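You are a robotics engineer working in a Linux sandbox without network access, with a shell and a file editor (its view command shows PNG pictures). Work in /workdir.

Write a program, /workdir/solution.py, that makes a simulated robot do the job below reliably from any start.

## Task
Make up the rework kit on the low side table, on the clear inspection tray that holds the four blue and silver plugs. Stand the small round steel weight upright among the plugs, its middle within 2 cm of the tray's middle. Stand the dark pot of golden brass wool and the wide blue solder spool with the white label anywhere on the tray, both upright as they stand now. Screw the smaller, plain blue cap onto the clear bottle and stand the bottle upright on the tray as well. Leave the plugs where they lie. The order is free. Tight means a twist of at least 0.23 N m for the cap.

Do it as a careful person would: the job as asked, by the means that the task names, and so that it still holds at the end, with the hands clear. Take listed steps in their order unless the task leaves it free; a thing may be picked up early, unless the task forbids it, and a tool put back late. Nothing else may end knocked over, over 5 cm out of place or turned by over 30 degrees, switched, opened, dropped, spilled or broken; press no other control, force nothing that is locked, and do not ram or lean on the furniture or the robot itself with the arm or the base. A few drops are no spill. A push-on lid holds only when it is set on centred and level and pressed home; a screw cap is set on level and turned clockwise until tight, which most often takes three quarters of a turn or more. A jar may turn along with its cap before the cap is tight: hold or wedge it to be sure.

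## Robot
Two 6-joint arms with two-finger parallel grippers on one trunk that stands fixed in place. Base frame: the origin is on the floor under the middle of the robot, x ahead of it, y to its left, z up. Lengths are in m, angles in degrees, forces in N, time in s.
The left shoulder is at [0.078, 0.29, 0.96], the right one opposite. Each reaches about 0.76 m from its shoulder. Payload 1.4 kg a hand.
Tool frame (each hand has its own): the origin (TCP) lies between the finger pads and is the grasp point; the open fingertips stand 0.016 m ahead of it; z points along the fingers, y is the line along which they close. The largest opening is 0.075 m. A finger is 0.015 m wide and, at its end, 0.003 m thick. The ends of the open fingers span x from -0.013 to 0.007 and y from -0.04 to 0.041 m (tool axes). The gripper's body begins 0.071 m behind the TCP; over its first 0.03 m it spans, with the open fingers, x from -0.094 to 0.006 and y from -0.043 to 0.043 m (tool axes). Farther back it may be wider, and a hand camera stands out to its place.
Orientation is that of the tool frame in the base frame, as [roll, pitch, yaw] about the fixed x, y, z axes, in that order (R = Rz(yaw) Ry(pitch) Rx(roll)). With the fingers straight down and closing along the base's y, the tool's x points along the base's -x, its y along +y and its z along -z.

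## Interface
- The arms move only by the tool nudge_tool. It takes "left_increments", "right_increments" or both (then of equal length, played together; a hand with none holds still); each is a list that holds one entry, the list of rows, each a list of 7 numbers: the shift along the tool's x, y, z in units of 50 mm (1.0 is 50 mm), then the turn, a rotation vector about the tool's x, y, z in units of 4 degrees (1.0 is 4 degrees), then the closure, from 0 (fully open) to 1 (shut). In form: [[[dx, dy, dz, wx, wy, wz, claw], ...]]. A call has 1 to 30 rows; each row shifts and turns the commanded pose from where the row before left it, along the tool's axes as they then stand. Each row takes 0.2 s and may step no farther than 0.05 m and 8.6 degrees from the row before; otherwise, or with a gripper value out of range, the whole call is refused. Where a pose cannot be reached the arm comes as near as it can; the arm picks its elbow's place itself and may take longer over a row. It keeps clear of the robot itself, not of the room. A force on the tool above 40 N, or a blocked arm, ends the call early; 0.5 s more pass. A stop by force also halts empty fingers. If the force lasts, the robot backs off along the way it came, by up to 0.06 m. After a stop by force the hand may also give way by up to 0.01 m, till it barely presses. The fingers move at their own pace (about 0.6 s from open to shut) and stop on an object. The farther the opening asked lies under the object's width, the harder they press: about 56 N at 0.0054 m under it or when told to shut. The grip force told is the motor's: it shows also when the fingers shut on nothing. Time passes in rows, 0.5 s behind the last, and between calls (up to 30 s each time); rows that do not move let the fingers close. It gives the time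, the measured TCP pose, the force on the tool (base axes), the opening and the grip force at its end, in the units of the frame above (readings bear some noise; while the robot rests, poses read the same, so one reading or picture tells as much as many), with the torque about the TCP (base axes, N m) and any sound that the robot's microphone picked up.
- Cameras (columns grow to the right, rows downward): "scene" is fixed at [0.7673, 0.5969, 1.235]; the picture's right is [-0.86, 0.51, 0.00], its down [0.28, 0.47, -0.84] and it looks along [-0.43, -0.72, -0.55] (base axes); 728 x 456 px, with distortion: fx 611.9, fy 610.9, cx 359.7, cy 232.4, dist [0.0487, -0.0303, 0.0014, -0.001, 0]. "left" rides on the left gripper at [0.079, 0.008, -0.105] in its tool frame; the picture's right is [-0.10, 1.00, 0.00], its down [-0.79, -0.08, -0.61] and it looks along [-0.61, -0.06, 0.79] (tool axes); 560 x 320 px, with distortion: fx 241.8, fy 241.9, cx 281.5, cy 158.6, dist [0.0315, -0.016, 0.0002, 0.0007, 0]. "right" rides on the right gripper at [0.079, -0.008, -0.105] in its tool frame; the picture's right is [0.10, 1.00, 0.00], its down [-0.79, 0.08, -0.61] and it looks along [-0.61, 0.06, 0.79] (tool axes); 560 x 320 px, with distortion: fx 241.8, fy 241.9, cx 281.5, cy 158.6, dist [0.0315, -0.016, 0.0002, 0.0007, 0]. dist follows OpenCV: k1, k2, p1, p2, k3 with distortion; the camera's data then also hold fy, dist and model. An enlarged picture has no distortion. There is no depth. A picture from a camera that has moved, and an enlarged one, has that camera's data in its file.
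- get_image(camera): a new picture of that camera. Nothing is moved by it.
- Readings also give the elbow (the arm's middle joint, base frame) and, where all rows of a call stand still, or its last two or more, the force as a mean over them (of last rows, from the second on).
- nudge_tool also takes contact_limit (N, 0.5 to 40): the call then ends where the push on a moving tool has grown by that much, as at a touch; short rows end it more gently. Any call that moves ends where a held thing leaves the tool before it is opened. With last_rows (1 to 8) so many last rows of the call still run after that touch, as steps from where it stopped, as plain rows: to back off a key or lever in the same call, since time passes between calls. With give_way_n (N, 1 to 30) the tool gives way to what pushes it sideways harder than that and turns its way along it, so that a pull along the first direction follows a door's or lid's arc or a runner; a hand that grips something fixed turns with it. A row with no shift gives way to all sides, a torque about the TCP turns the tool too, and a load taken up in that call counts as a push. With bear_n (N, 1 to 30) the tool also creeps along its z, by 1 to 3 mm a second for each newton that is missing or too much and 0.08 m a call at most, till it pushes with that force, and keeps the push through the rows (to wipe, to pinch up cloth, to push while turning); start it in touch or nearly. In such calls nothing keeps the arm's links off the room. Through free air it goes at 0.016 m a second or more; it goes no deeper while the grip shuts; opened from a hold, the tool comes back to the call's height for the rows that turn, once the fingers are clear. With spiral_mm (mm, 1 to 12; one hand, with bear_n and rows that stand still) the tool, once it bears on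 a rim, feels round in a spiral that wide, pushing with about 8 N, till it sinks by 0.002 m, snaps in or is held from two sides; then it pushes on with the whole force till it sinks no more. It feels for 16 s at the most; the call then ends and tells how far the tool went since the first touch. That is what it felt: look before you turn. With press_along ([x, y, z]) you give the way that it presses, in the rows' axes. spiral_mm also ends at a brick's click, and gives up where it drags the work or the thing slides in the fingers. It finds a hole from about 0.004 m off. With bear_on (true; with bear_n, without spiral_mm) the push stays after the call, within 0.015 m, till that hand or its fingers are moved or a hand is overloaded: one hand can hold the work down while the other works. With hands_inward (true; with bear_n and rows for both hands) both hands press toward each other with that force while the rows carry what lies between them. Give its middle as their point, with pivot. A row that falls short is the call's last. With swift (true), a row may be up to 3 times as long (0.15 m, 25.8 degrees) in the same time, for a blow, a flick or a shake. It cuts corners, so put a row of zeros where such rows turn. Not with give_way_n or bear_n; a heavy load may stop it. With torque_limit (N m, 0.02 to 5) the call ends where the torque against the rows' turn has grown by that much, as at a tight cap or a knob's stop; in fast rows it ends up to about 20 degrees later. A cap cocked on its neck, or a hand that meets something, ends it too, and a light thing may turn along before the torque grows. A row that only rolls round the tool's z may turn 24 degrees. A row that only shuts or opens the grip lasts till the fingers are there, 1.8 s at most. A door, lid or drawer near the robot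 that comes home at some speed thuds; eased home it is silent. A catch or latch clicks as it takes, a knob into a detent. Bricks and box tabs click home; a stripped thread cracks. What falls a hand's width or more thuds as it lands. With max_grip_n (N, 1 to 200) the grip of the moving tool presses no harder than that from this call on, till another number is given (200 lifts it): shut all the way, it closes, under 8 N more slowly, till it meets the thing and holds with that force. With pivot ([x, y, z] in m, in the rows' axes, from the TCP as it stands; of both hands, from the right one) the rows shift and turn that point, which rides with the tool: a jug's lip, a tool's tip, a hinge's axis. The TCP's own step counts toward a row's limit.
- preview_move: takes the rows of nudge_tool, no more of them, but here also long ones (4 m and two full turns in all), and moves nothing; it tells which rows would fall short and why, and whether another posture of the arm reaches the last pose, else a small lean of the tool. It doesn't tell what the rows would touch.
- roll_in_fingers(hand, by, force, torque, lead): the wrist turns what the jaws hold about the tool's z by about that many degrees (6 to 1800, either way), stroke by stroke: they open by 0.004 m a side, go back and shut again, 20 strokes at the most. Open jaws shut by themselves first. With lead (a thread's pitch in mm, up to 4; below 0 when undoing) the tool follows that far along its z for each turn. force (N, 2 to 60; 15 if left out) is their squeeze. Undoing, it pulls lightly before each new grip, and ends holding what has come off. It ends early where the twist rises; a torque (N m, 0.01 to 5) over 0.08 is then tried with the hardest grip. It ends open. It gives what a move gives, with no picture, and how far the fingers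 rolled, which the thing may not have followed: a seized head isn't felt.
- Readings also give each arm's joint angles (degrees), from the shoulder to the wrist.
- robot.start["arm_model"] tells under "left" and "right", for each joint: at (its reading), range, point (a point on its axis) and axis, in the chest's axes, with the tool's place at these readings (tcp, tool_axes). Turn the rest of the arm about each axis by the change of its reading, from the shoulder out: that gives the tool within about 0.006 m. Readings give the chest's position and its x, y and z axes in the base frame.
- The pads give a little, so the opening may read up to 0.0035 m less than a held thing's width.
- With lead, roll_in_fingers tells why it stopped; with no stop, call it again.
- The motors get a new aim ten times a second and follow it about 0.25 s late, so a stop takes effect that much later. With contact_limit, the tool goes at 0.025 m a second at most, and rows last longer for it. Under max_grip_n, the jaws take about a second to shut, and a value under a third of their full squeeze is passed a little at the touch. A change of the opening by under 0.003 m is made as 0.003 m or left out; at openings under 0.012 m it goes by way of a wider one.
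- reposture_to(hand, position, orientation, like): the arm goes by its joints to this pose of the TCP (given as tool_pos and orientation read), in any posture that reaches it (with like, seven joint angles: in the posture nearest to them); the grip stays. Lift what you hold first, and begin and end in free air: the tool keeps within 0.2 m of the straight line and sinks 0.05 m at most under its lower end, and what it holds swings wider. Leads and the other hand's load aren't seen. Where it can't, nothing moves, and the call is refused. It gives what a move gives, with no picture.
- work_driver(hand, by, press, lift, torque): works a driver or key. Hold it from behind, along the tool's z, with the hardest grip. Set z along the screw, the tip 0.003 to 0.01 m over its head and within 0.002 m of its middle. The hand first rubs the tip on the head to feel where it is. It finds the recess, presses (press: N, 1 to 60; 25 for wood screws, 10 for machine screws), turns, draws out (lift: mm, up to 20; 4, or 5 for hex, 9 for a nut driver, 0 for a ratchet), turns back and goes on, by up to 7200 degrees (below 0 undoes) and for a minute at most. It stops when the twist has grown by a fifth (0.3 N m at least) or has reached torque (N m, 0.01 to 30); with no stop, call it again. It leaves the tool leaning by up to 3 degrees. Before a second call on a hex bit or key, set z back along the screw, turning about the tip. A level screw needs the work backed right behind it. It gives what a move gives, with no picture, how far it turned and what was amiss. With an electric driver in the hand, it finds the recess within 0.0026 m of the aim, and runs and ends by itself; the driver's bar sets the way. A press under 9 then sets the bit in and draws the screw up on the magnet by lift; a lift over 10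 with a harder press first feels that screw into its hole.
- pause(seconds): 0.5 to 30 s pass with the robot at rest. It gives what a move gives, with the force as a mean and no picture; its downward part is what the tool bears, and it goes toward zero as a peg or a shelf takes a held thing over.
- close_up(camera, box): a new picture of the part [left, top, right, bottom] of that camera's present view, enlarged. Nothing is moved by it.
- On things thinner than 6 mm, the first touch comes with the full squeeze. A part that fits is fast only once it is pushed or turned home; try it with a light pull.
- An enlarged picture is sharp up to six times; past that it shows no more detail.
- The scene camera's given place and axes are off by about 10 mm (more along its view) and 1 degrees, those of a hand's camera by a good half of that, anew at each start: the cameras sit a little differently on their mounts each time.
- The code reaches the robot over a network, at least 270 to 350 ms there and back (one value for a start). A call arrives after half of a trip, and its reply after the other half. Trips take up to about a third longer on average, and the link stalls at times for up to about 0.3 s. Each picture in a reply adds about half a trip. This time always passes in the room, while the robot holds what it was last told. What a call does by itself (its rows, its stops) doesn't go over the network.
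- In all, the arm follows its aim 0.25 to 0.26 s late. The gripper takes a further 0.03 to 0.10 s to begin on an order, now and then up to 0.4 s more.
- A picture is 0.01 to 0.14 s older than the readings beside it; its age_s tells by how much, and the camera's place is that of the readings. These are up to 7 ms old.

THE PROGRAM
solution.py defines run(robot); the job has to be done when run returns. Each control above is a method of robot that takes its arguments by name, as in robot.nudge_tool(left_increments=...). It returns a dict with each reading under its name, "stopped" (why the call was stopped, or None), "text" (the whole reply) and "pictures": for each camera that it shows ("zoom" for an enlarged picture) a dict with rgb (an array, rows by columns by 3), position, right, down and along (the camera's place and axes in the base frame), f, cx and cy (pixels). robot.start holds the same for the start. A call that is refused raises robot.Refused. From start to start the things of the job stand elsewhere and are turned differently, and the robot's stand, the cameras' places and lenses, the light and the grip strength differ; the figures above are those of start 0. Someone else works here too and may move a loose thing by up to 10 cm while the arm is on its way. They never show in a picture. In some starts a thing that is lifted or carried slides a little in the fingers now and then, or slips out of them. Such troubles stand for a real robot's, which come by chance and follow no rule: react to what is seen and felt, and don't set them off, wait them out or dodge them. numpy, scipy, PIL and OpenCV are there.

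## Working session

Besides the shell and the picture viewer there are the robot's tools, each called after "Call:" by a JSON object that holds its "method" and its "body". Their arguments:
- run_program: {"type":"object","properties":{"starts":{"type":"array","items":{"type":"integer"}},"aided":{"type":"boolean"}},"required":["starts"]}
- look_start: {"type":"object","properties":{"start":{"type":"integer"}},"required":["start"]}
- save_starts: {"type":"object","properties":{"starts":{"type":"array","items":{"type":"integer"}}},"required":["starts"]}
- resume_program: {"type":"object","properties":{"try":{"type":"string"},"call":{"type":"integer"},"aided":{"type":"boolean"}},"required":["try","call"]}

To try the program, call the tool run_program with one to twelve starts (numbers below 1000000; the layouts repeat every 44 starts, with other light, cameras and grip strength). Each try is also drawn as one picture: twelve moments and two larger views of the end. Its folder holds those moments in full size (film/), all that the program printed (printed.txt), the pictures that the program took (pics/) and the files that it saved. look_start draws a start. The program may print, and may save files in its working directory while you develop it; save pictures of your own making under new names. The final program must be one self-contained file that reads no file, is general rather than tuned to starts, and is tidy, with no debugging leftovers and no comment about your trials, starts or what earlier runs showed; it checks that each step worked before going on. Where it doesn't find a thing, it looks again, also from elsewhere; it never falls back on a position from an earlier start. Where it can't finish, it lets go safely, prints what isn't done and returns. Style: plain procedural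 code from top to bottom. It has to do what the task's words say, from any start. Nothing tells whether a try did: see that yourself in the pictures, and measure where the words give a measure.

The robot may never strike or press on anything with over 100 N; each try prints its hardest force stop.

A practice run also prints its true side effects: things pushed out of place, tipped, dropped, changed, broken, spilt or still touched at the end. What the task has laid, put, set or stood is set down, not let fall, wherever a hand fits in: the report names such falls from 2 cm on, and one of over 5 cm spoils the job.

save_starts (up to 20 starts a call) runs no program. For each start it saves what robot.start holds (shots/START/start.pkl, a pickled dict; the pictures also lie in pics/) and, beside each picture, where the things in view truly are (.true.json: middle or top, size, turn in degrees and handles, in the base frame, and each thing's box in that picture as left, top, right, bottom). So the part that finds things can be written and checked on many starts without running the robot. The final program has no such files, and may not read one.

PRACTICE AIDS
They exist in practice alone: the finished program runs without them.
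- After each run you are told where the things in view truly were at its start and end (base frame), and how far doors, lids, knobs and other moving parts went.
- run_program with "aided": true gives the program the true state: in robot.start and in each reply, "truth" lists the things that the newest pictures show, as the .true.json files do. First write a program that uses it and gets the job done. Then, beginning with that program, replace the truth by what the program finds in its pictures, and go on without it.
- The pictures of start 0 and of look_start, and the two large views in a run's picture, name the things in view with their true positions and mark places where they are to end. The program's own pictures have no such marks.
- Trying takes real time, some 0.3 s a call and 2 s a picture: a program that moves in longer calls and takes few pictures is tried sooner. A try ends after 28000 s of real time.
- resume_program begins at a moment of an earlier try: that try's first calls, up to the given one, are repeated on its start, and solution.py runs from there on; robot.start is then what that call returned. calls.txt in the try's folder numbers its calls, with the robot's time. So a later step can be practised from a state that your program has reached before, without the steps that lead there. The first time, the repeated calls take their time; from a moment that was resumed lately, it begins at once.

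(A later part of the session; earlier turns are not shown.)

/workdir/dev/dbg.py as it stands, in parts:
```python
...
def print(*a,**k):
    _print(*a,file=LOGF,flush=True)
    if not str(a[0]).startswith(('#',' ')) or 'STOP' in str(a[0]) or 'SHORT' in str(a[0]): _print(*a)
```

View /workdir/runs/051_start67/film.png

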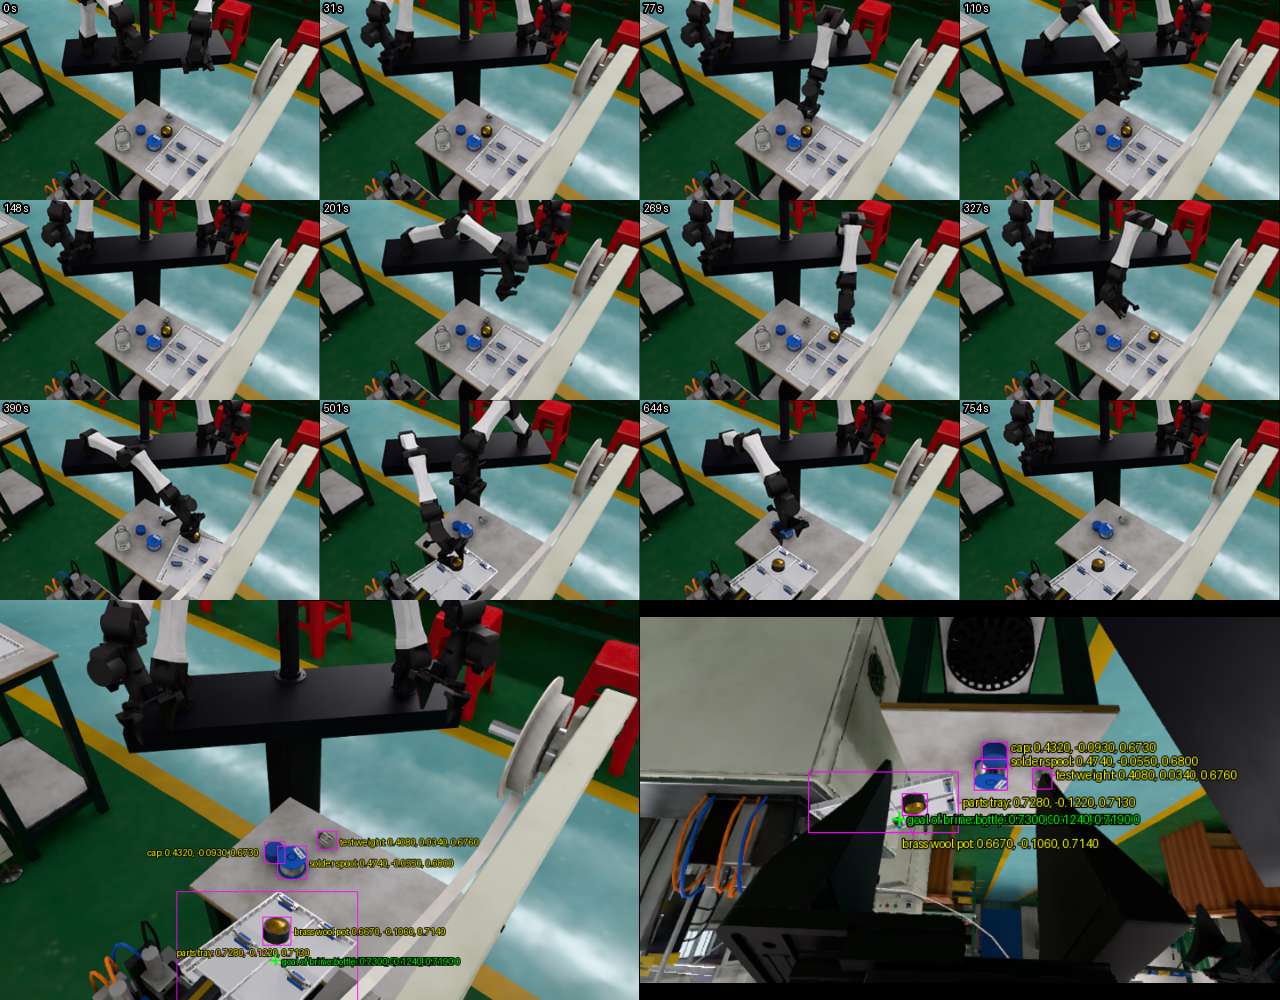

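```bash
cd /workdir && cat src/c_body.py && sed -n 1,260p src/d_plan.py
```

```text
# ----------------------------------------------------------------------------------------------
# Clearances
# ----------------------------------------------------------------------------------------------
JOINT_RANGES = np.array([[-110, -88, ELBOW_BEND, -88, -88, -118], [110, 118, 175, 88, 88, 118]])
JOINT_MARGINS = np.array([5, 5, 10, 6, 6, 7])
AMPLE_ROOM, ARM_SPHERES, GUARD_MARGIN = 2.5, 13, 0.006
STRIP_PAD = np.array([0.005, 0.006, 0.003])

# Corners of a finger: x, y outward of its pad, z.
FINGER_CORNERS = [(0.005, 0.0, 0.016), (-0.008, 0.0, 0.016), (-0.014, 0.0, 0.009), (0.005, 0.003, 0.016),
                  (0.006, 0.0, -0.06), (0.006, 0.024, -0.055), (-0.06, 0.0, -0.06), (-0.06, 0.02, -0.06)]

# A finger flares toward its base: z, x of its back edge, and its thickness.
FINGER_PROFILE = [(0.014, -0.008, 0.003), (0.005, -0.016, 0.004), (-0.005, -0.025, 0.006), (-0.016, -0.035, 0.009),
                  (-0.03, -0.048, 0.014), (-0.045, -0.066, 0.02), (-0.06, -0.092, 0.024)]
FINGER_EDGE = [(-0.024, -0.039, 0.012), (-0.038, -0.054, 0.017), (-0.047, -0.068, 0.02), (-0.052, -0.08, 0.022),
               (-0.057, -0.092, 0.023), (-0.065, -0.092, 0.023)]
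FINGER_SPHERES = 8 * len(FINGER_PROFILE) + 4 * len(FINGER_EDGE)


def hand_spheres(opening):
    """Rows of x, y, z and radius that fill the hand, in the tool's frame."""
    finger = [(x, thick / 2, z, thick / 2) for z, back, thick in FINGER_PROFILE
              for x in np.linspace(back + thick / 2, 0.006 - thick / 2, 4)]
    finger += [(back, y, z, 0.004) for z, back, thick in FINGER_EDGE for y in (0.004, thick - 0.004)]
    rows = [(x, s * (opening / 2 + y), z, r) for s in (-1, 1) for x, y, z, r in finger]
    rows += [(x, y, -0.08, 0.012) for x in (-0.082, -0.056, -0.03, -0.005) for y in (-0.032, 0.0, 0.032)]
    rows += [(-0.089, y, -0.075, 0.005) for y in (-0.039, -0.016, 0.016, 0.039)] + [(-0.083, 0.0, -0.098, 0.013)]
    rows += [(-0.0435, 0.0, z, 0.033) for z in (-0.11, -0.14, -0.17)]
    rows += [(x, 0.0, -0.119, 0.008) for x in (0.0, 0.02, 0.04, 0.06)] + [(0.08, 0.0, -0.124, 0.013)]
    rows += [(x, y, z, r) for x, z, r in ((0.092, -0.117, 0.008), (0.081, -0.108, 0.012)) for y in (-0.012, 0.012)]
    return np.array(rows)


def arm_spheres(hand, positions, axes, opening):
    """Centres (poses by spheres) and radii of spheres that fill an arm and its hand."""
    _, places, directions = posture(hand, positions, axes)
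    shoulder, elbow, fourth, wrist = (places[:, j] for j in (1, 2, 3, 4))
    crook = elbow + 0.045 * np.cross(unit(fourth - elbow), directions[:, 2])
    links = [(shoulder + t * (elbow - shoulder), 0.04) for t in (0.25, 0.5, 0.75, 1.0)]
    links += [(crook + t * (fourth - crook), 0.04) for t in np.linspace(0, 1, 6)]
    links += [((fourth + wrist) / 2, 0.04), (wrist - 0.055 * directions[:, 4], 0.036),
              ((fourth + wrist) / 2 - 0.04 * directions[:, 4], 0.036)]
    rows = hand_spheres(opening)
    centres = positions[:, None] + rows[:, :3] @ axes.transpose(0, 2, 1)
    return (np.concatenate([centres, np.stack([centre for centre, _ in links], 1)], 1),
            np.r_[rows[:, 3], [radius for _, radius in links]])


def block(low, high, margin, origin=np.zeros(3), axes=np.eye(3), is_round=False):
    """An obstacle: a box, or a cylinder along its z, and the margin to keep from it."""
    low, high = np.array(low, float), np.array(high, float)
    return origin + axes @ (low + high) / 2, axes, (high - low) / 2, margin, is_round


def put_machine(origin, axes):
    """Keeps the machine's solid parts (cabinet, channel, reel, end plate, tape) and the space that the rest takes."""
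    space = [block(low, high, 0.018, origin, axes) for low, high in (
        ((0.04, -0.32, 0.0), (1.0, 0.32, 1.5)), ((-0.47, 0.165, 1.13), (0.1, 0.26, 1.45)),
        ((-0.15, 0.165, 0.95), (0.1, 0.26, 1.45)))]
    blocks = [block(low, high, 0.018, origin, axes) for low, high in (
        ((0.0, -0.32, 0.0), (1.0, 0.32, 0.74)), ((-0.018, 0.025, 0.838), (0.1, 0.108, 0.88)))]
    hub = origin + axes @ REEL, axes @ turn([-np.pi / 2, 0, 0])
    blocks += [block((-r, -r, near), (r, r, 0.045), 0.018, *hub, True) for r, near in ((0.105, -0.02), (0.015, -0.09))]
    for a, b, half in [(*END_PLATE, 0.042), *((a, b, TAPE_HALF) for a, b in zip(TAPE, TAPE[1:]))]:
        along = unit(b - a)
        across = unit(np.cross(UP, along))
        frame = axes @ np.column_stack([along, across, np.cross(along, across)])
        size = np.array([np.linalg.norm(b - a), half, 0.0])
        blocks.append(block(-size * [0, 1, 0] - STRIP_PAD, size + STRIP_PAD, 0.013, origin + axes @ a, frame))
    job["machine"] = blocks + space
    job["machine boxes"] = [np.array(column) for column in zip(*blocks)][:3]


def obstacles(ignore):
    """The table, the robot's stand, the machine and the things. Unfound things may stand anywhere."""
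    floor = TABLE_TOP + max([0.146 if "bottle" in name else 0.06 for name in job["lost"]], default=0)
    blocks = [block((0.2, -1, 0), (1.5, 1, floor), 0.002), block((-0.13, -0.435, 0.79), (0.16, 0.435, 0.86), 0.012),
              block((-0.1, -0.1, 0), (0.11, 0.1, 0.8), 0.012), block((-0.07, -0.035, 0.8), (0.02, 0.035, 1.6), 0.012)]
    poses = {name: (place_of(name), axes_of(name)) for name in standing() if name not in ignore}
    poses.update({name: (foot, np.eye(3)) for name, foot in job["imagined"].items()})
    for name, pose in poses.items():
        if name == "tray":
            blocks += [block((x - a, y - b, 0), (x + a, y + b, top), margin, *pose)
                       for x, y, a, b, top, margin in TRAY_PARTS]
        else:
            margin = 0.009 if "bottle" in name else 0.006
            blocks += [block((-r, -r, low), (r, r, high), margin, *pose, True) for r, low, high in DRUMS[name]]
    return blocks + job["machine"]


def load_spheres(name):
    """Spheres, in the tool's frame, that fill a held thing."""
    position, axes = own_pose(name)
    radius, _, top = DRUMS[name][0]
    rows = [(*((radius - 0.004) * n + z * UP), 0.004) for n in level(np.arange(12) * np.pi / 6)
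            for z in np.linspace(0.004, top - 0.004, 2 + int(top / 0.04))] + [(0, 0, 0.004, 0.004)]
    return np.array([(*(position + axes @ row[:3]), row[3]) for row in rows])


def sphere_gaps(centres, radii, others, other_radii):
    """The least gap between each pose's spheres and one other set of spheres."""
    gaps, radii = np.full(len(centres), np.inf), radii + np.zeros(centres.shape[:2])
    near = (abs(centres - np.clip(centres, others.min(0), others.max(0))).max(2) < radii + 0.07).any(1)
    centres, radii, others, other_radii = (np.float32(a) for a in (centres[near], radii[near], others, other_radii))
    square = (centres ** 2).sum(-1)[..., None] + (others ** 2).sum(-1) - 2 * centres @ others.T
    gaps[near] = (np.sqrt(np.maximum(square, 0)) - radii[..., None] - other_radii).min((-1, -2))
    return gaps


def guarded_spheres(hand, positions, axes, opening):
    """The robot keeps its arms apart as they are read. These spheres of one arm must not meet those of the other."""
    centres, radii = arm_spheres(hand, *as_read(hand, positions, axes), opening)
    return centres, radii + np.where(np.arange(len(radii)) < FINGER_SPHERES, -0.009, 0.0065)


def room(hand, ways, opening, ignore=(), extra=0.0, in_transit=False, other_way=None):
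    """For each way the tightest clearance, in units of its margin: under 1 it is too tight.

    In transit the hand's load counts too, and so does the other arm, where it is or else at the way given.
    """
    if len(ways) > 1 and ways.size > 5 * 600:
        halves = zip(np.array_split(ways, 2), np.array_split(extra + 0 * ways[..., 0], 2))
        return np.concatenate([room(hand, half, opening, ignore, more, in_transit, other_way) for half, more in halves])
    positions, axes = pose_of(ways.reshape(-1, 5))
    angles = posture(hand, positions, axes)[0] - np.degrees(joint_errors(hand, positions, axes)[0])
    result = (np.minimum(angles - JOINT_RANGES[0], JOINT_RANGES[1] - angles) / JOINT_MARGINS).min(1)
    chosen = np.flatnonzero(result > 0)
    centres, radii = arm_spheres(hand, positions[chosen], axes[chosen], opening)
    from_base = np.linalg.norm((centres - ARM_BASE[hand])[:, :-ARM_SPHERES, :2], axis=2).min(1)
    result[chosen] = np.minimum(result[chosen], (from_base - 0.075) / 0.02)
    for name in load_of(hand) if in_transit else []:
        rows = load_spheres(name)
        centres = np.hstack([centres, positions[chosen, None] + rows[:, :3] @ axes[chosen].transpose(0, 2, 1)])
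        radii = np.r_[radii, rows[:, 3]]
    radii = radii + (extra + 0 * ways[..., 0]).reshape(-1, 1)[chosen]
    ratios = np.full(radii.shape, AMPLE_ROOM)
    for middle, frame, half, margin, is_round in obstacles(ignore):
        reach = abs(frame) @ half + AMPLE_ROOM * margin
        near = abs(centres[..., 2] - middle[2]) < reach[2] + radii
        over = abs((centres[near] - middle) @ frame)
        over = (np.column_stack([np.hypot(over[:, 0], over[:, 1]), over[:, 2]]) - half[1:]) if is_round else over - half
        gaps = np.linalg.norm(np.maximum(over, 0), axis=1) + np.minimum(over.max(1), 0) - radii[near]
        ratios[near] = np.minimum(ratios[near], gaps / margin)
    result[chosen] = np.minimum(result[chosen], ratios.min(1))
    if in_transit:
        other_pose = pose_of((present_way(other_hand(hand)) if other_way is None else other_way)[None])
        others, other_radii = arm_spheres(other_hand(hand), *other_pose, FULL_OPENING)
        gaps = sphere_gaps(centres, radii, others[0], other_radii)
        result[chosen] = np.minimum(result[chosen], gaps / 0.008)
        near = chosen[gaps < 0.08]
        if len(near):
            others, other_radii = guarded_spheres(other_hand(hand), *other_pose, FULL_OPENING)
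            gaps = sphere_gaps(*guarded_spheres(hand, positions[near], axes[near], opening), others[0], other_radii)
            result[near] = np.minimum(result[near], gaps / GUARD_MARGIN)
    return result.reshape(ways.shape[:-1])


# ----------------------------------------------------------------------------------------------
# Planning
# ----------------------------------------------------------------------------------------------
# How a thing is gripped: the height over its foot, its width there, and the height that the open fingers pass over.
GRIPS = {"weight": (0.023, 0.0316, 0.027), "pot": (0.023, 0.055, 0.027), "spool": (0.032, 0.0676, 0.04),
         "cap": (0.021, 0.047, 0.026), "bottle": (0.131, 0.036, 0.136), "capped bottle": (0.134, 0.047, 0.144)}
SQUAT, CAPPING = ("weight", "pot", "spool"), ("bottle", "capped bottle", "cap")
NECK_TOP, CAP_SEAT, SHOULDER, STROKE_HEIGHT, STROKE_OPENING = 0.136, 0.12, 0.104, 0.139, 0.061
TILTS = np.array([-42, -36, 0, 15, 30, 40, 46, 51, 56, 61, 66, 72, 80.0])
SKEWS = np.array([-80, -60, -42, -26, -12, 0, 12, 26, 42, 60, 80.0])
LIFTS = np.array([0.04, 0.031, 0.023, 0.016])
SIDE_GAP, UPRIGHT, LEAST_ROOM = 0.062, 7, 0.4


def opening_for(name):
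    return min(GRIPS[name][1] + 0.02, FULL_OPENING)


def clearing_lift(name):
    """How far above its grip the open fingers are clear of a thing."""
    return GRIPS[name][2] - GRIPS[name][0] + 0.018


def ways_at(hand, points, tilts, skews):
    """The ways at each point, tilt and skew from the arm's own bearing."""
    ways = np.zeros((len(points), len(tilts), len(skews), 5))
    ways[..., :3], ways[..., 4] = points[:, None, None], tilts[:, None]
    ways[..., 3] = bearing(hand, points)[:, None, None] + skews
    return ways


def as_merits(rooms):
    return np.where(rooms > LEAST_ROOM, rooms - 3 * np.maximum(1 - rooms, 0), -np.inf)


def merits_of(hand, ways, opening, ignore, clear):
    """How freely the hand comes to each way and leaves it, upward or sideways. Under 1 it is tight."""
    def more_room(*shifts):
        fine = rooms > LEAST_ROOM
        others = [np.maximum(room(hand, shifted(ways, lift, back)[fine], opening, ignore), least)
                  for lift, back, least in shifts]
        rooms[fine] = np.minimum(rooms[fine], np.max(others, 0))

    rooms = room(hand, ways, opening, ignore)
    more_room((LIFTS[-1], 0, -np.inf))
    more_room((clear + 0.008, 0, -np.inf), (LIFTS[-1], SIDE_GAP, -np.inf))
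    more_room((LIFTS[1], 0, 1.0))
    more_room((clear + 0.035, 0, 1.3))
    return as_merits(rooms)


def grip_points(name, feet, axis):
    """Where a thing is gripped: on its axis, but high enough for the fingertips to clear the table."""
    return np.maximum(feet + GRIPS[name][0] * axis, [-np.inf, -np.inf, TABLE_TOP + 0.021])


def best_ways(hand, name, feet, ignore, axis=UP):
    """For a thing at each foot, and for each tilt that the hand has with it upright: the best grip's merit and way."""
    along = np.degrees(np.arctan2(axis[1], axis[0])) - bearing(hand, feet[0])
    skews = SKEWS if axis is UP else np.r_[SKEWS, (along + 90) % 180 - 90]
    ways = ways_at(hand, grip_points(name, feet, axis), TILTS, skews)
    ahead = level(np.radians(ways[..., 3]))
    ways[..., 4] -= np.degrees(np.arctan2(ahead @ axis, axis[2]))
    askew = abs(np.cross(UP, ahead) @ axis)
    merits = merits_of(hand, ways, opening_for(name), ignore, clearing_lift(name))
    merits -= 4 * askew + abs(skews) / 150 + np.maximum(TILTS, -4 * TILTS)[:, None] / 200
    merits[askew >= 0.14] = -np.inf
    best = merits.argmax(2)[..., None]
    return np.take_along_axis(merits, best, 2)[..., 0], np.take_along_axis(ways, best[..., None], 2)[:, :, 0]


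def set_down_merits(hand, name, feet, ignore):
    """By foot and by the tilt of the grip. A squat thing may lean a little as it is set down."""
    merits = best_ways(hand, name, feet, ignore)[0]
    if name in SQUAT:
        leaning = np.where(np.diff(TILTS) < 7, merits[:, 1:] - 0.6, -np.inf)
        merits[:, :-1] = np.maximum(merits[:, :-1], leaning)
    return merits


def grips_on(name):
    """For each hand, the merits and ways of its grips on a thing where it is. Grips that have failed count less."""
    axis = axes_of(name)[:, 2] if lean_of(name) > UPRIGHT else UP
    grips = {hand: [part[0] for part in best_ways(hand, name, place_of(name)[None], (name,), axis)] for hand in HANDS}
    for hand, tilt in job["failed grips"].get(name, []):
        merits, ways = grips[hand]
        merits -= 0.2 + 0.5 * (abs(ways[:, 4] - tilt) < 3)
    return grips


def plan_carry(name, goals, costs):
    """The best carry to one of the goals, or else to a spot where the thing can be gripped anew.

    Returns the hand, the way to take the thing, and that spot (None if there is no need for one).
    """
    here = grips_on(name)
    there = {hand: set_down_merits(hand, name, goals, (name,)) - costs[:, None] for hand in HANDS}

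    def best_carry(ends):
        merits = np.array([np.minimum(here[hand][0], ends[hand]) + (here[hand][0] + ends[hand]) / 10 for hand in HANDS])
        side, end, tilt = np.unravel_index(merits.argmax(), merits.shape)
        return merits.max(), HANDS[side], here[HANDS[side]][1][tilt], end

    merit, hand, way, _ = best_carry(there)
    spots = free_spots(name)
    if merit < 0.5 and len(spots):
        midway = {side: best_ways(side, name, spots, (name,))[0] for side in HANDS}
        onward = np.max([np.minimum(midway[side], there[side].max(0)).max(1) for side in HANDS], 0)
        detours = 0.8 + np.linalg.norm(spots - place_of(name), axis=1)
        relay = best_carry({side: np.minimum(midway[side], onward[:, None]) - detours[:, None] for side in HANDS})
        if relay[0] > merit:
            return relay[1], relay[2], spots[relay[3]]
    return (hand, way, None) if merit > -np.inf else None


def plan_lay_anew(name):
    """How a lying thing is taken from above and laid down again, where and as it can be stood up.

    Returns the merit, the hand, and the ways to take it and to lay it.
    """
    def merits(hand, ways):
        return merits_of(hand, ways, opening_for(name), (name,), clearing_lift(name))

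    axis, spots, tilts = axes_of(name)[:, 2], free_spots(name)[::2], np.array([-12, 0, 15, 30, 42, 52.0])
    point, skews = grip_points(name, place_of(name), axis), np.arange(-180, 180, 15.0)
    points = spots + max(DRUMS[name][0][0], 0.021) * UP
    best = (-np.inf, None, None, None)
    for hand in HANDS if len(spots) else ():
        # By spot and skew: how well it can be stood up if its top points along the heading, and if against it.
        stands = best_ways(hand, name, spots, (name,))[0][..., None]
        onward = [np.minimum(merits(hand, ways_at(hand, points, TILTS + lean, skews)), stands).max(1)
                  for lean in (-90, 90)]
        lays = ways_at(hand, points, tilts, skews)
        lay_merits = merits(hand, lays) - np.linalg.norm(points - point, axis=1)[:, None, None] - abs(skews) / 300
        for ahead, (same, turned) in ((axis, onward), (-axis, onward[::-1])):
            picks = np.array([[*point, np.degrees(np.arctan2(ahead[1], ahead[0])), tilt] for tilt in tilts])
            after = np.maximum(same, np.roll(turned, len(skews) // 2, 1))[:, None]
            totals = sum(np.minimum(part, 1.5) for part in (merits(hand, picks)[:, None], lay_merits, after))
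            index = np.unravel_index(totals.argmax(), totals.shape)
            best = max(best, (totals.max(), hand, picks[index[1]], lays[index]), key=score_of)
    return best


def ways_to_set(hand, name, feet, leans, skews):
    """The ways that stand the held thing at each foot, leaning by so many degrees."""
    foot, axes = own_pose(name)
    ways = ways_at(hand, feet, np.degrees(np.arctan2(-axes[0, 2], -axes[2, 2])) + leans, skews)
    ways[..., :3] -= pose_of(ways)[1] @ foot
    ways[..., 2] += DRUMS[name][0][0] * abs(np.sin(np.radians(leans)))[:, None]
    return ways


def plan_set_down(hand, name, goals, costs):
    """How the held thing can be set down, the best first: the goal's number, the lean and the skew."""
    leans = np.array([0, -3, 3, -6, 6, -10, 10.0] if name in SQUAT else [0, -2, 2.0])
    skews = np.arange(-80, 81, 8.0)
    ignore = ("bottle",) if name == "cap" and goals[0, 2] > TABLE_TOP + SHOULDER else ()
    ways = ways_to_set(hand, name, goals, leans, skews)
    merits = merits_of(hand, ways, opening_for(name), ignore, clearing_lift(name))
    merits -= abs(skews) / 150 + abs(leans)[:, None] / 8 + costs[:, None, None]
    choices = []
    while merits.max(initial=-np.inf) > -np.inf and len(choices) < 4:
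        goal, lean, skew = np.unravel_index(merits.argmax(), merits.shape)
        choices.append((goal, leans[lean], skews[skew]))
        near, alike = np.linalg.norm(goals - goals[goal], axis=1) < 0.04, abs(skews - skews[skew]) < 20
        merits[np.ix_(near, range(len(leans)), alike)] = -np.inf
    return choices


def on_tray(spots):
    return place_of("tray") + spots @ axes_of("tray").T


def table_points():
    """Points known to be over the table: the tray's corners, and where things stand or have stood."""
    corners = on_tray(np.column_stack([QUADRANTS * TRAY_HALF, np.zeros(4)])) if "tray" in job["known"] else []
    return [*corners, *map(place_of, standing()), *job["vacated"]]


def free_spots(name):
    """Free places for a thing beside the tray, inside the span of the points known to be over the table."""
    radius, hull = DRUMS[name][0][0], cv2.convexHull(np.float32(table_points())[:, :2].copy())
    spots = grid(np.array([0.5, 0.0, TABLE_TOP]), 0.4, 0.02)
    spots = spots[[cv2.pointPolygonTest(hull, spot[:2].tolist(), True) > radius - 0.026 for spot in spots]]
    beside = (abs((spots - place_of("tray")) @ axes_of("tray"))[:, :2] - TRAY_HALF).max(1)
    return spots[has_room(name, spots, 0.02) & (beside > radius + 0.02)]


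def bay_spots(name, bay):
    """Free places for a thing in a bay, in the tray's frame, and what each costs."""
    slack = 0.041 - DRUMS[name][0][0]
    shifts = grid(np.zeros(3), slack, slack)
    spots = shifts + [*bay, TRAY_FLOOR]
    free = has_room(name, on_tray(spots), 0.005)
    return spots[free], np.linalg.norm(shifts[free], axis=1) / slack / 3


def tray_spots(name):
    """For each place on the tray that a thing may take: its spots, and what each costs."""
    if name != "weight":
        return {tuple(bay): bay_spots(name, bay) for bay in BAYS}
    shifts = np.vstack([np.zeros(3), *(far * level(np.arange(8) * np.pi / 4) for far in (0.004, 0.008))])
    return {"middle": (shifts + TRAY_CROSS * UP, np.linalg.norm(shifts, axis=1) / 0.008)}


def worth_left(later, taken):
    """How well the things that come later can be set down, when they share out the other places."""
    worths = []
    for name in later:
        worths.append({})
        likely = TILTS <= (56 if name in SQUAT else 90)
        for place, (spots, costs) in tray_spots(name).items():
            merits = [set_down_merits(hand, name, on_tray(spots[::2]), later)[:, likely] - costs[::2, None]
                      for hand in HANDS if len(spots) and place != taken]
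            worths[-1][place] = np.max(merits, initial=-6.0)
    return max(sum(worth[place] for worth, place in zip(worths, share))
               for share in itertools.product(*worths) if len(set(share)) == len(share))


def goal_spots(name, later):
    """A thing's spots in the tray's frame. They cost more where they hinder the things that come later."""
    offers = {place: offer for place, offer in tray_spots(name).items() if len(offer[0])}
    worths = []
    for place, (spots, costs) in offers.items():
        job["imagined"] = {name: on_tray(spots[costs.argmin()])}
        worths.append(worth_left(later, place) if len(offers) > 1 else 0)
    job["imagined"] = {}
    return (np.vstack([np.zeros((0, 3))] + [spots for spots, _ in offers.values()]),
            np.hstack([[]] + [costs + max(worths) - worth for (_, costs), worth in zip(offers.values(), worths)]))


def holds_on(hand, foot):
    """The ways in which a hand can hold the body of a bottle at this foot, and their merits."""
    heights = np.array([[0.055], [0.065], [0.074], [0.083]])
    ways = shifted(ways_at(hand, foot[None], np.array([68, 72, 76, 80.0]), SKEWS[2:-2])[0], heights, 0.004)
    merits = merits_of(hand, ways, FULL_OPENING, CAPPING, SHOULDER + 0.018 - heights)
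    return ways[merits > -np.inf], merits[merits > -np.inf]


def sweeps_on(hand, foot):
    """For each tilt, the ways through which a hand can turn the cap of a bottle at this foot, and their merits."""
    points, skews = (foot + STROKE_HEIGHT * UP)[None], np.arange(110, -111, -10.0)
    for ways in ways_at(hand, points, np.array([0, 15, 30, 42.0]), skews)[0]:
        lifts = (0.0, clearing_lift("capped bottle") + 0.012)
        merits = as_merits(np.min([room(hand, shifted(ways, lift), STROKE_OPENING, CAPPING) for lift in lifts], 0))
        if (merits > -np.inf).sum() > 3:
            yield ways[merits > -np.inf], merits[merits > -np.inf]


def hold_cost(holder, hold):
    """A hold costs more the more it is skewed, and the more it is like one that has been tried."""
    cost = abs(hold[3] - bearing(holder, hold)) / 200
    for tried in job["tried holds"]:
        near, alike = np.linalg.norm((hold - tried)[:2]) < 0.025, abs(hold - tried)[3:] < [6, 2]
        cost += near * (0.15 + 0.3 * alike[1] + 0.3 * alike.all())
    return cost
```

```bash
cd /workdir && sed -n 126,145p runs/051_start67/calls.txt | cut -c1-220; ls runs/051_start67 | head -30; ls runs/051_start67/pics | sed -n 1,400p | awk -F_ '$1>=128 && $1<=146' | tr '\n' ' '
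```

```text
126 367.9 s nudge_tool
127 370.1 s nudge_tool
128 370.5 s close_up
129 371.1 s close_up
130 371.6 s close_up
131 374.9 s nudge_tool
132 375.3 s close_up
133 376.7 s nudge_tool
134 377.7 s nudge_tool
135 379.6 s nudge_tool
136 379.9 s close_up
137 381.3 s nudge_tool
138 382.6 s nudge_tool
139 383.6 s nudge_tool
140 389.6 s nudge_tool
141 391.3 s nudge_tool
142 395.6 s nudge_tool
143 396.0 s close_up
144 396.4 s close_up
145 397.0 s close_up
calls.txt
end.pkl
film
film.png
log.txt
pics
printed.txt
s124.pkl
s226.pkl
s63.pkl
s85.pkl
scores.txt
solution.py
survey.pkl
views.pkl
146_zoom.json 146_zoom.png 
```

```bash
cd /workdir && export OMP_NUM_THREADS=1 OPENBLAS_NUM_THREADS=1 && ls runs | sed 's/_.*//' | sort | uniq -c | tail -12 | tr '\n' ' '; cat > dev/w1.py <<'E'
import pickle,glob,sys,collections,numpy as np
W=collections.defaultdict(list)
for f in sorted(glob.glob('/workdir/runs/0[45]*/views.pkl')):
    fh=open(f,'rb'); seen=set()
    while True:
        try: v=pickle.load(fh)
        except Exception: break
        j=pickle.loads(v['job'])
        for n,h in j['held'].items():
            k=(n,h,len(j['vacated']))
            if k not in seen:
                seen.add(k); W[n].append((v['reading'][h+'_grip_width'],f.split('/')[3],v['n']))
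for n,l in W.items():
    l.sort(); w=np.array([x[0] for x in l])*1e3
    print(n,len(l),np.percentile(w,[0,1,5,50,95,99,100]).round(1),l[:2],l[-4:])
E
python dev/w1.py
```

```text
      6 037      12 038      12 039      12 043      12 044      12 045      12 046      12 047       1 048       1 049       1 050      12 051 weight 49 [30.4 30.5 30.7 30.9 31.2 31.2 31.2] [(0.0304, '045_start288', 25), (0.0307, '043_start128', 22)] [(0.0311, '051_start68', 25), (0.0312, '044_start130', 47), (0.0312, '045_start334', 24), (0.0312, '051_start70', 24)]
pot 48 [54.  54.  54.  54.6 54.9 56.2 56.5] [(0.054, '043_start124', 58), (0.054, '043_start152', 60)] [(0.0548, '051_start71', 61), (0.0549, '051_start65', 59), (0.0558, '048_start1039', 81), (0.0565, '051_start67', 143)]
spool 48 [66.1 66.1 66.2 66.8 67.1 68.3 69.2] [(0.0661, '043_start126', 117), (0.0661, '045_start336', 93)] [(0.067, '051_start66', 91), (0.0671, '044_start141', 94), (0.0672, '043_start120', 90), (0.0692, '044_start303', 155)]
cap 47 [44.6 44.6 44.8 45.3 45.6 45.7 45.8] [(0.0446, '044_start103', 128), (0.0447, '044_start125', 166)] [(0.0456, '045_start156', 172), (0.0456, '045_start164', 124), (0.0456, '045_start200', 170), (0.0458, '051_start74', 128)]
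capped bottle 47 [44.6 44.7 44.8 45.4 46.  46.  46. ] [(0.0446, '045_start333', 268), (0.0448, '051_start64', 318)] [(0.046, '044_start141', 259), (0.046, '044_start208', 274), (0.046, '045_start334', 291), (0.046, '051_start70', 296)]
bottle 25 [35.5 35.5 35.6 36.1 36.8 37.  37.1] [(0.0355, '045_start200', 137), (0.0356, '043_start129', 259)] [(0.0367, '045_start336', 125), (0.0367, '051_start65', 128), (0.0368, '043_start127', 134), (0.0371, '051_start72', 150)]
```

```bash
cd /workdir && cat src/f_look.py; cat dev/y1.py; ls dev
```

```text
# ----------------------------------------------------------------------------------------------
# Looking
# ----------------------------------------------------------------------------------------------
SEARCH_ORDER = ("tray", "spool", "pot", "cap", "capped bottle", "bottle", "weight")
WORKSPACE = np.array([0.55, -0.02, TABLE_TOP])
FIRM_FIT = 0.55

# How a thing that has fallen may have come to rest: leaning on something, or lying on its side.
FALLEN_AXES = [turn(np.radians(lean) * level(angle)) for lean, count in ((15, 8), (30, 8), (90, 20))
               for angle in np.arange(count) * 2 * np.pi / count]


def search_tray(views, centre, reach):
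    """The tray's best pose: its four blue plugs suggest poses, and its rim and ribs decide."""
    positions, step = grid(centre, reach, 0.006), np.radians(4)
    yaws, suggested = np.arange(0, np.pi, step), []
    plugs = np.array([(x, y + d, PLUG_TOP - 0.006) for x, y in PLUG_PLACES for d in (-0.01, 0.01)])
    around = np.array([(x + d, y, PLUG_TOP - 0.006) for x, y in PLUG_PLACES for d in (-0.03, 0.03)])
    for view in views:
        pose = camera_pose(view)
        blue = (view["planes"][..., BLUE] > 0.25 * view["planes"][..., GREY] + 8) & (view["covered"] == 0)
        blur = 0.006 * view["f"] / np.linalg.norm(centre - pose[0])
        blue = np.minimum(cv2.GaussianBlur(blue.astype(np.float32), (0, 0), blur), 0.3)
        scores = np.array([[sample(blue, project(view, positions[:, None] + points @ turn(UP * yaw).T, pose)[0]).sum(1)
                            for points in (plugs, around)] for yaw in yaws])
        scores = scores[:, 0] - scores[:, 1]
        for _ in range(12):
            k, i = np.unravel_index(scores.argmax(), scores.shape)
            suggested.append((positions[i], yaws[k]))
            alike, near = abs(np.sin(yaws - yaws[k])) < 0.2, np.linalg.norm(positions - positions[i], axis=1) < 0.025
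            scores[np.ix_(alike, near)] = -np.inf
    best = (-np.inf, centre, 0.0)
    for position, yaw in suggested:
        near = grid(position, 0.012, 0.004)
        for angle in yaw + np.radians([-6, -3, 0, 3, 6]):
            scores = evidence(views, "tray", near, turn(UP * angle), 0.005)
            best = max(best, (scores.max(), near[scores.argmax()], angle), key=score_of)
    return best


def search_machine(views):
    """Finds the machine, which faces the table and stands clear of the robot. Returns the evidence."""
    centre, rough = table_middle() * [1, 1, 0], []
    for yaw in np.radians(np.arange(0, 360, 6)):
        axes = turn(UP * yaw)
        front = max([(point - centre) @ axes[:, 0] for point in table_points()], default=0) + 0.01
        for middle in centre + (grid(np.zeros(3), 0.3, 0.12)[:18] + [front + 0.36, 0, 0]) @ axes.T:
            robot = -middle @ axes
            if robot[0] < -0.1 or abs(robot[1]) > CABINET_HALF + 0.1:
                near = middle + grid(np.zeros(3), 0.0525, 0.015) @ axes.T
                scores = evidence(views, "machine", near, axes, 0.02)
                rough.append((scores.max(), near[scores.argmax()], yaw))
    best = (-np.inf, centre, 0.0)
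    for _, position, rough_yaw in sorted(rough, key=score_of)[-8:]:
        for yaw in rough_yaw + np.radians(np.arange(-4, 4.1, 1.0)):
            near = grid(position, 0.027, 0.003)
            scores = evidence(views, "machine", near, turn(UP * yaw), 0.007)
            best = max(best, (scores.max(), near[scores.argmax()], yaw), key=score_of)
    put_machine(best[1], turn(UP * best[2]))
    return best[0]


def frame_box(camera, points, margin):
    """The part of a camera's view, in its pixels, that holds these points with a margin (m)."""
    view = dict(job["lens"][camera])
    if camera != "scene":
        position, axes = view["tool"] = read_pose(camera)
        view["place"], view["axes"] = position + axes @ view["place"], axes @ view["axes"]
    pixels, depths = project(view, np.array(points))
    pad = margin * view["f"] / np.maximum(depths, 0.05)[:, None]
    size = np.array(view["size"], float)
    low, high = np.clip((pixels - pad).min(0), 0, size), np.clip((pixels + pad).max(0), 0, size)
    half = size / 2 * np.clip(((high - low) / size).max(), 0.2, 1)
    middle = np.clip((low + high) / 2, half, size - half)
    return [int(round(value)) for value in np.r_[middle - half, middle + half]]


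def note_lenses(start):
    """Keeps each camera's lens, and its place in the base frame or on its tool."""
    job["lens"] = {}
    for camera, picture in start["pictures"].items():
        view = make_view(camera, picture)
        lens = {key: view[key] for key in ("camera", "f", "centre", "place", "axes")}
        if camera != "scene":
            position, axes = view["tool"]
            lens["place"], lens["axes"] = (view["place"] - position) @ axes, axes.T @ view["axes"]
        job["lens"][camera] = dict(lens, size=picture["rgb"].shape[1::-1])


def take(camera, points=None, margin=0.04):
    """A new view from a camera: all of it, or enlarged around some points."""
    box = [0, 0, *job["lens"][camera]["size"]] if points is None else frame_box(camera, points, margin)
    return make_view(camera, job["robot"].close_up(camera=camera, box=box)["pictures"]["zoom"])


def where_seen(view, name, reach=0.009):
    """Score, share in sight and position of the best match close to a thing's estimate; of like ones the nearest."""
    positions = grid(place_of(name), reach, 0.0015)
    scores, shares = match(view, name, positions, axes_of(name), 0.002)
    best = (scores - 6 * np.linalg.norm(positions - place_of(name), axis=1)).argmax()
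    return scores[best], shares[best], positions[best]


def things_shown(view, names):
    """The things that a view shows where they should be, and by how much their scores pass chance."""
    shown, eye = {}, camera_pose(view)[0]
    for name in names:
        score, share, position = where_seen(view, name)
        excess = score - CHANCE[name] * min(share / 0.6, 1)
        sideways = np.linalg.norm(np.cross(position - place_of(name), unit(position - eye)))
        if excess > 0 and share > 0.25 and sideways < 0.005:
            shown[name] = excess
    return shown


def absorb(view):
    """Updates the estimate from a view, and notes the things that it shows where they should be."""
    start, names = job["state"].copy(), [name for name in THINGS if name in job["known"]]
    fingers = [] if view["camera"] == "scene" else ["fingers"]
    view["covered"], view["fields"] = view["border"].copy(), {}
    if fingers and job["cover"].diagonal()[SLOT[view["camera"] + " mount"]][:3].max() > 0.002 ** 2:
        align(view, fingers)
        refine(view, fingers, start)
        start, fingers = job["state"].copy(), []
    view["fields"] = {}
    cover_robot(view)
    view["seen"] = []
    if not names:
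        return
    align(view, names)
    shown = things_shown(view, names)
    # While an arm's errors are unknown, some one outline can be made to fit almost any picture.
    if sum(shown.values()) > (0 if view["camera"] in job["aligned"] else FIRM_FIT):
        job["aligned"].add(view["camera"])
        view["seen"] = list(shown)
        refine(view, view["seen"] + fingers, start)
    else:
        job["state"] = start


def take_all(points=None, margin=0.07):
    """Views from all cameras, enlarged around these points or else around all that is on the table."""
    if points is None:
        points = [place_of(name) + 0.08 * UP for name in job["known"]] + table_points() + list(job["lost"].values())
    return [take(camera, points, margin) for camera in CAMERAS]


def glint(view, foot, axes):
    """How much more a view varies over a weight's knob than a shadow would. It tells a lying weight's ends apart."""
    eye = camera_pose(view)[0]
    knob = np.vstack([ring(0.004 + 0.003 * (z > 0.035), z, 8, GREY, 0)[:, :3] for z in (0.031, 0.034, 0.036, 0.04)])
    points = foot + knob @ axes.T
    pixels = project(view, points)[0]
    shows = ~behind_drum(knob, (eye - foot) @ axes, DRUMS["weight"][0], 0.0) & ~is_covered(view, pixels)
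    greys = sample(view["planes"], pixels)[shows & unhidden(points, eye, "weight"), GREY]
    return len(greys) / len(knob) * (min(greys.std(), 25) - 15) / 70 if len(greys) else 0.0


def search_closely(views, name, foot, axes):
    """The best evidence, foot and axes of a lying thing close to this pose."""
    middles, finds = grid(foot + half_height(name) * axes[:, 2], 0.006, 0.0015), []
    for turned in turn(np.outer(np.radians(np.arange(-12, 13, 4)), UP)) @ axes:
        feet = resting(name, middles, turned)
        scores = evidence(views, name, feet, turned, 0.003) - perch_cost(name, feet, turned)
        finds.append((scores.max(), feet[scores.argmax()], turned))
    score, foot, axes = max(finds, key=score_of)
    return score + sum(glint(view, foot, axes) for view in views if name == "weight"), foot, axes


def search_fallen(views, name, centre, reach, closely):
    """Finds of a thing that leans or lies. They count for less, as what slips mostly stays upright."""
    rough = [search(views, name, centre, reach, axes, 0.004) for axes in FALLEN_AXES]
    lying = sorted((found for found in rough if found[2][2, 2] < 0.1), key=score_of)[-4:] if closely else []
    close = [search_closely(views, name, foot, axes) for _, foot, axes in lying]
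    return [(score - less, foot, axes) for finds, less in ((rough, 0.2), (close, 0.1)) for score, foot, axes in finds]


def search_near(views, name, centre, reach, may_lean=False):
    """The best evidence, position and axes of a thing within reach of a centre."""
    if name == "tray":
        score, position, yaw = search_tray(views, centre, reach)
        return score, position, turn(UP * yaw)
    finds = [search(views, name, centre, reach, np.eye(3), 0.003)]
    if may_lean:
        finds += search_fallen(views, name, centre, reach / 3, closely=score_of(finds[0]) < FOUND + 0.15)
    if name == "cap" and "bottle" in standing():
        for height in np.linspace(CAP_SEAT, NECK_TOP, 5):
            feet = grid(place_of("bottle") + height * UP, 0.006, 0.002)
            scores = evidence(views, name, feet, np.eye(3), 0.003)
            finds.append((scores.max(), feet[scores.argmax()], np.eye(3)))
    return max(finds, key=score_of)


def enter(views, name, position, axes):
    """Enters a thing that has been found, and fits it to the views."""
    if axes[2, 2] < 0.99:
        job["fallen"].add(name)
    height, lean = (0.004, 0.12) if name in job["fallen"] else (0.0003, 0.002)
    put(name, position, axes, [0.008, 0.008, height, lean, lean, 0.03 if name == "tray" else lean])
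    for view in views:
        absorb(view)


def follow_up(views):
    """Searches for what the views don't show in its place. Tells whether all is as it was.

    It takes more to doubt a thing that some views do show, that has been set on the tray, or that was doubted before.
    The tray is always searched for, as half of its outline still fits where it is off by one row of plugs.
    """
    unchanged = True
    for name in standing():
        position = place_of(name)
        here = evidence(views, name, grid(position, 0.003, 0.0015), axes_of(name), 0.003).max()
        if here > FOUND and name != "tray":
            continue
        trust = 0.3 * (sum(name in view["seen"] for view in views) + is_placed(name))
        score, elsewhere, axes = search_near(views, name, np.r_[position[:2], TABLE_TOP], 0.12, name in job["fallen"])
        needed = here + 0.3 if name == "tray" else 0.2 + trust
        if score > max(FOUND, needed) and np.linalg.norm(elsewhere - position) > 0.009:
            print(f"The {name} is seen in another place.")
            enter(views, name, elsewhere, axes)
            unchanged = False
        elif here < -0.2 - trust - 0.2 * job["doubted"].count(name):
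            print(f"The {name} is not seen where it was.")
            job["doubted"].append(name)
            mark_lost(name)
            unchanged = False
    return unchanged


def review():
    """Looks with all cameras. Returns the things that each saw in their places, and whether all is as it was."""
    views = take_all()
    for view in views:
        absorb(view)
    return {view["camera"]: view["seen"] for view in views}, follow_up(views)


def search_lost(views, least, may_lean=False):
    """Searches the views for all that is lost, and enters what has at least this evidence."""
    for name in [name for name in SEARCH_ORDER if name in job["lost"]]:
        reach = 0.3 if name == "tray" else 0.36
        score, position, axes = search_near(views, name, job["lost"][name], reach, may_lean or name in job["fallen"])
        if score > least:
            enter(views, name, position, axes)


def find_lost():
    """Looks for all that is lost, from ever more places. Tells whether all is found."""
    views = []
    for attempt in range(7):
        if not job["lost"]:
            break
        if attempt:
            idle = [hand for hand in HANDS if not load_of(hand)]
            hand, point = idle[attempt % len(idle)], next(iter(job["lost"].values()))
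            if len(idle) > 1:
                park(other_hand(hand))
            point = point + (attempt > 2) * 0.12 * level(np.array(1.6 * attempt))
            any(travel(hand, way) for way in viewing_ways(hand, point)[:4])
        if attempt == 3 and not job["tight"] and "capped bottle" in job["lost"]:
            job["lost"].update(dict.fromkeys(("cap", "bottle"), job["lost"].pop("capped bottle")))
        # A thing that may lie any way round is only told by views of one moment, which agree best.
        if attempt == 0 or job["fallen"] & set(job["lost"]):
            views = new_views = take_all(margin=0.16)
        else:
            new_views = [take(hand)]
            views = views[-4:] + new_views
        for view in new_views:
            absorb(view)
        search_lost(views, FOUND + 0.15 - 0.03 * attempt, attempt > 2)
        if attempt and (attempt == 6 or not job["lost"]):
            park(hand)
    return not job["lost"]


def survey(start):
    """Finds the machine, the tray and the things, and the errors of the arms and cameras."""
    note_lenses(start)
    views = [make_view(camera, start["pictures"][camera]) for camera in CAMERAS]
    cover_robot(views[0])
    job["lost"] = dict.fromkeys(("spool", "pot", "cap", "tray"), WORKSPACE)
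    for name in list(job["lost"]):
        score, position, axes = search_near(views[:1], name, WORKSPACE, 0.3 if name == "tray" else 0.36)
        if score > 0.05:
            put(name, position, axes)
    for view in views:
        absorb(view)
    # Leaning about its own place, a hand draws its wrist back from whatever may hang above the table.
    starts = {hand: present_way(hand) for hand in HANDS}
    for headings in ((-20, -5), (-40, -35), (5, 25)):
        for hand, heading in zip(HANDS, headings):
            move(hand, [np.r_[starts[hand][:3] - 0.03 * UP, heading, 30]])
        for hand in HANDS:
            views.append(take(hand))
            absorb(views[-1])
        follow_up(views)
        search_lost(views, FOUND)
        if search_machine(views) > 0.8 and job["aligned"] == set(CAMERAS):
            break
    job["lost"].update(bottle=table_middle(), weight=table_middle())
    for hand in HANDS:
        park(hand)
    views += take_all(margin=0.16)
    for view in views[-3:]:
        absorb(view)
    follow_up(views[-5:])
    search_machine(views)
    search_lost(views[-5:], FOUND)
    find_lost()
_sl=steps_left
def steps_left():
    return [s for s in _sl() if s=='weight']
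def run(robot):
    restore(robot)
    job['vacated'].append(place_of('weight'))
    mark_lost('weight'); job['lost']['weight']=np.array([0.525,0.165,TABLE_TOP]); job['fallen'].add('weight')
    for h in HANDS: jolt(h,1.0); job['lean'][h]=np.zeros(6)
    try:
        take_stock(); print('# weight',place_of('weight')*1e3,axes_of('weight')[:,2]*100); tell('weight')
        work()
    finally: snapshot('end')
build.sh
cal1.pkl
cal1.py
cal2.py
dbg.py
ed.py
fing.py
fit0.py
fs.py
fv.py
g1.py
g2.py
gi.py
h1.py
h2.py
h3.py
h4.py
h5.py
h6.py
h7.py
h8.py
h9.py
hh.py
hh2.py
hs.py
kin.py
load.py
log.sh
m1.pkl
m1.py
m10.py
m11.py
m12.py
m13.py
m2.py
m3.py
m4.py
m5.py
m6.py
m7.py
m8.py
m9.py
mem.py
p1.py
p2.py
p3.py
p4.py
p5.py
p6.py
p7.py
p8.py
pl.py
play.py
prof.py
q1.py
q2.py
q3.py
q4.py
q5.py
q6.py
q6s.py
q7.py
r1.py
r10.py
r2.py
r3.py
r4.py
r5.py
r6.py
r6.sh
r7.py
r8.py
r9.py
rr.py
rr2.py
rr3.py
rv.py
side.py
snap.py
sum.py
t1.py
t2.py
t3.py
t4.py
u.py
w1.py
w2.py
w3.py
ws0.py
ws1.py
ws2.py
wv.py
x1.py
x10.py
x11.py
x12.py
x13.py
x14.py
x15.py
x2.py
x3.py
x4.py
x5.py
x6.py
x7.py
x8.py
x9.py
y1.py
```

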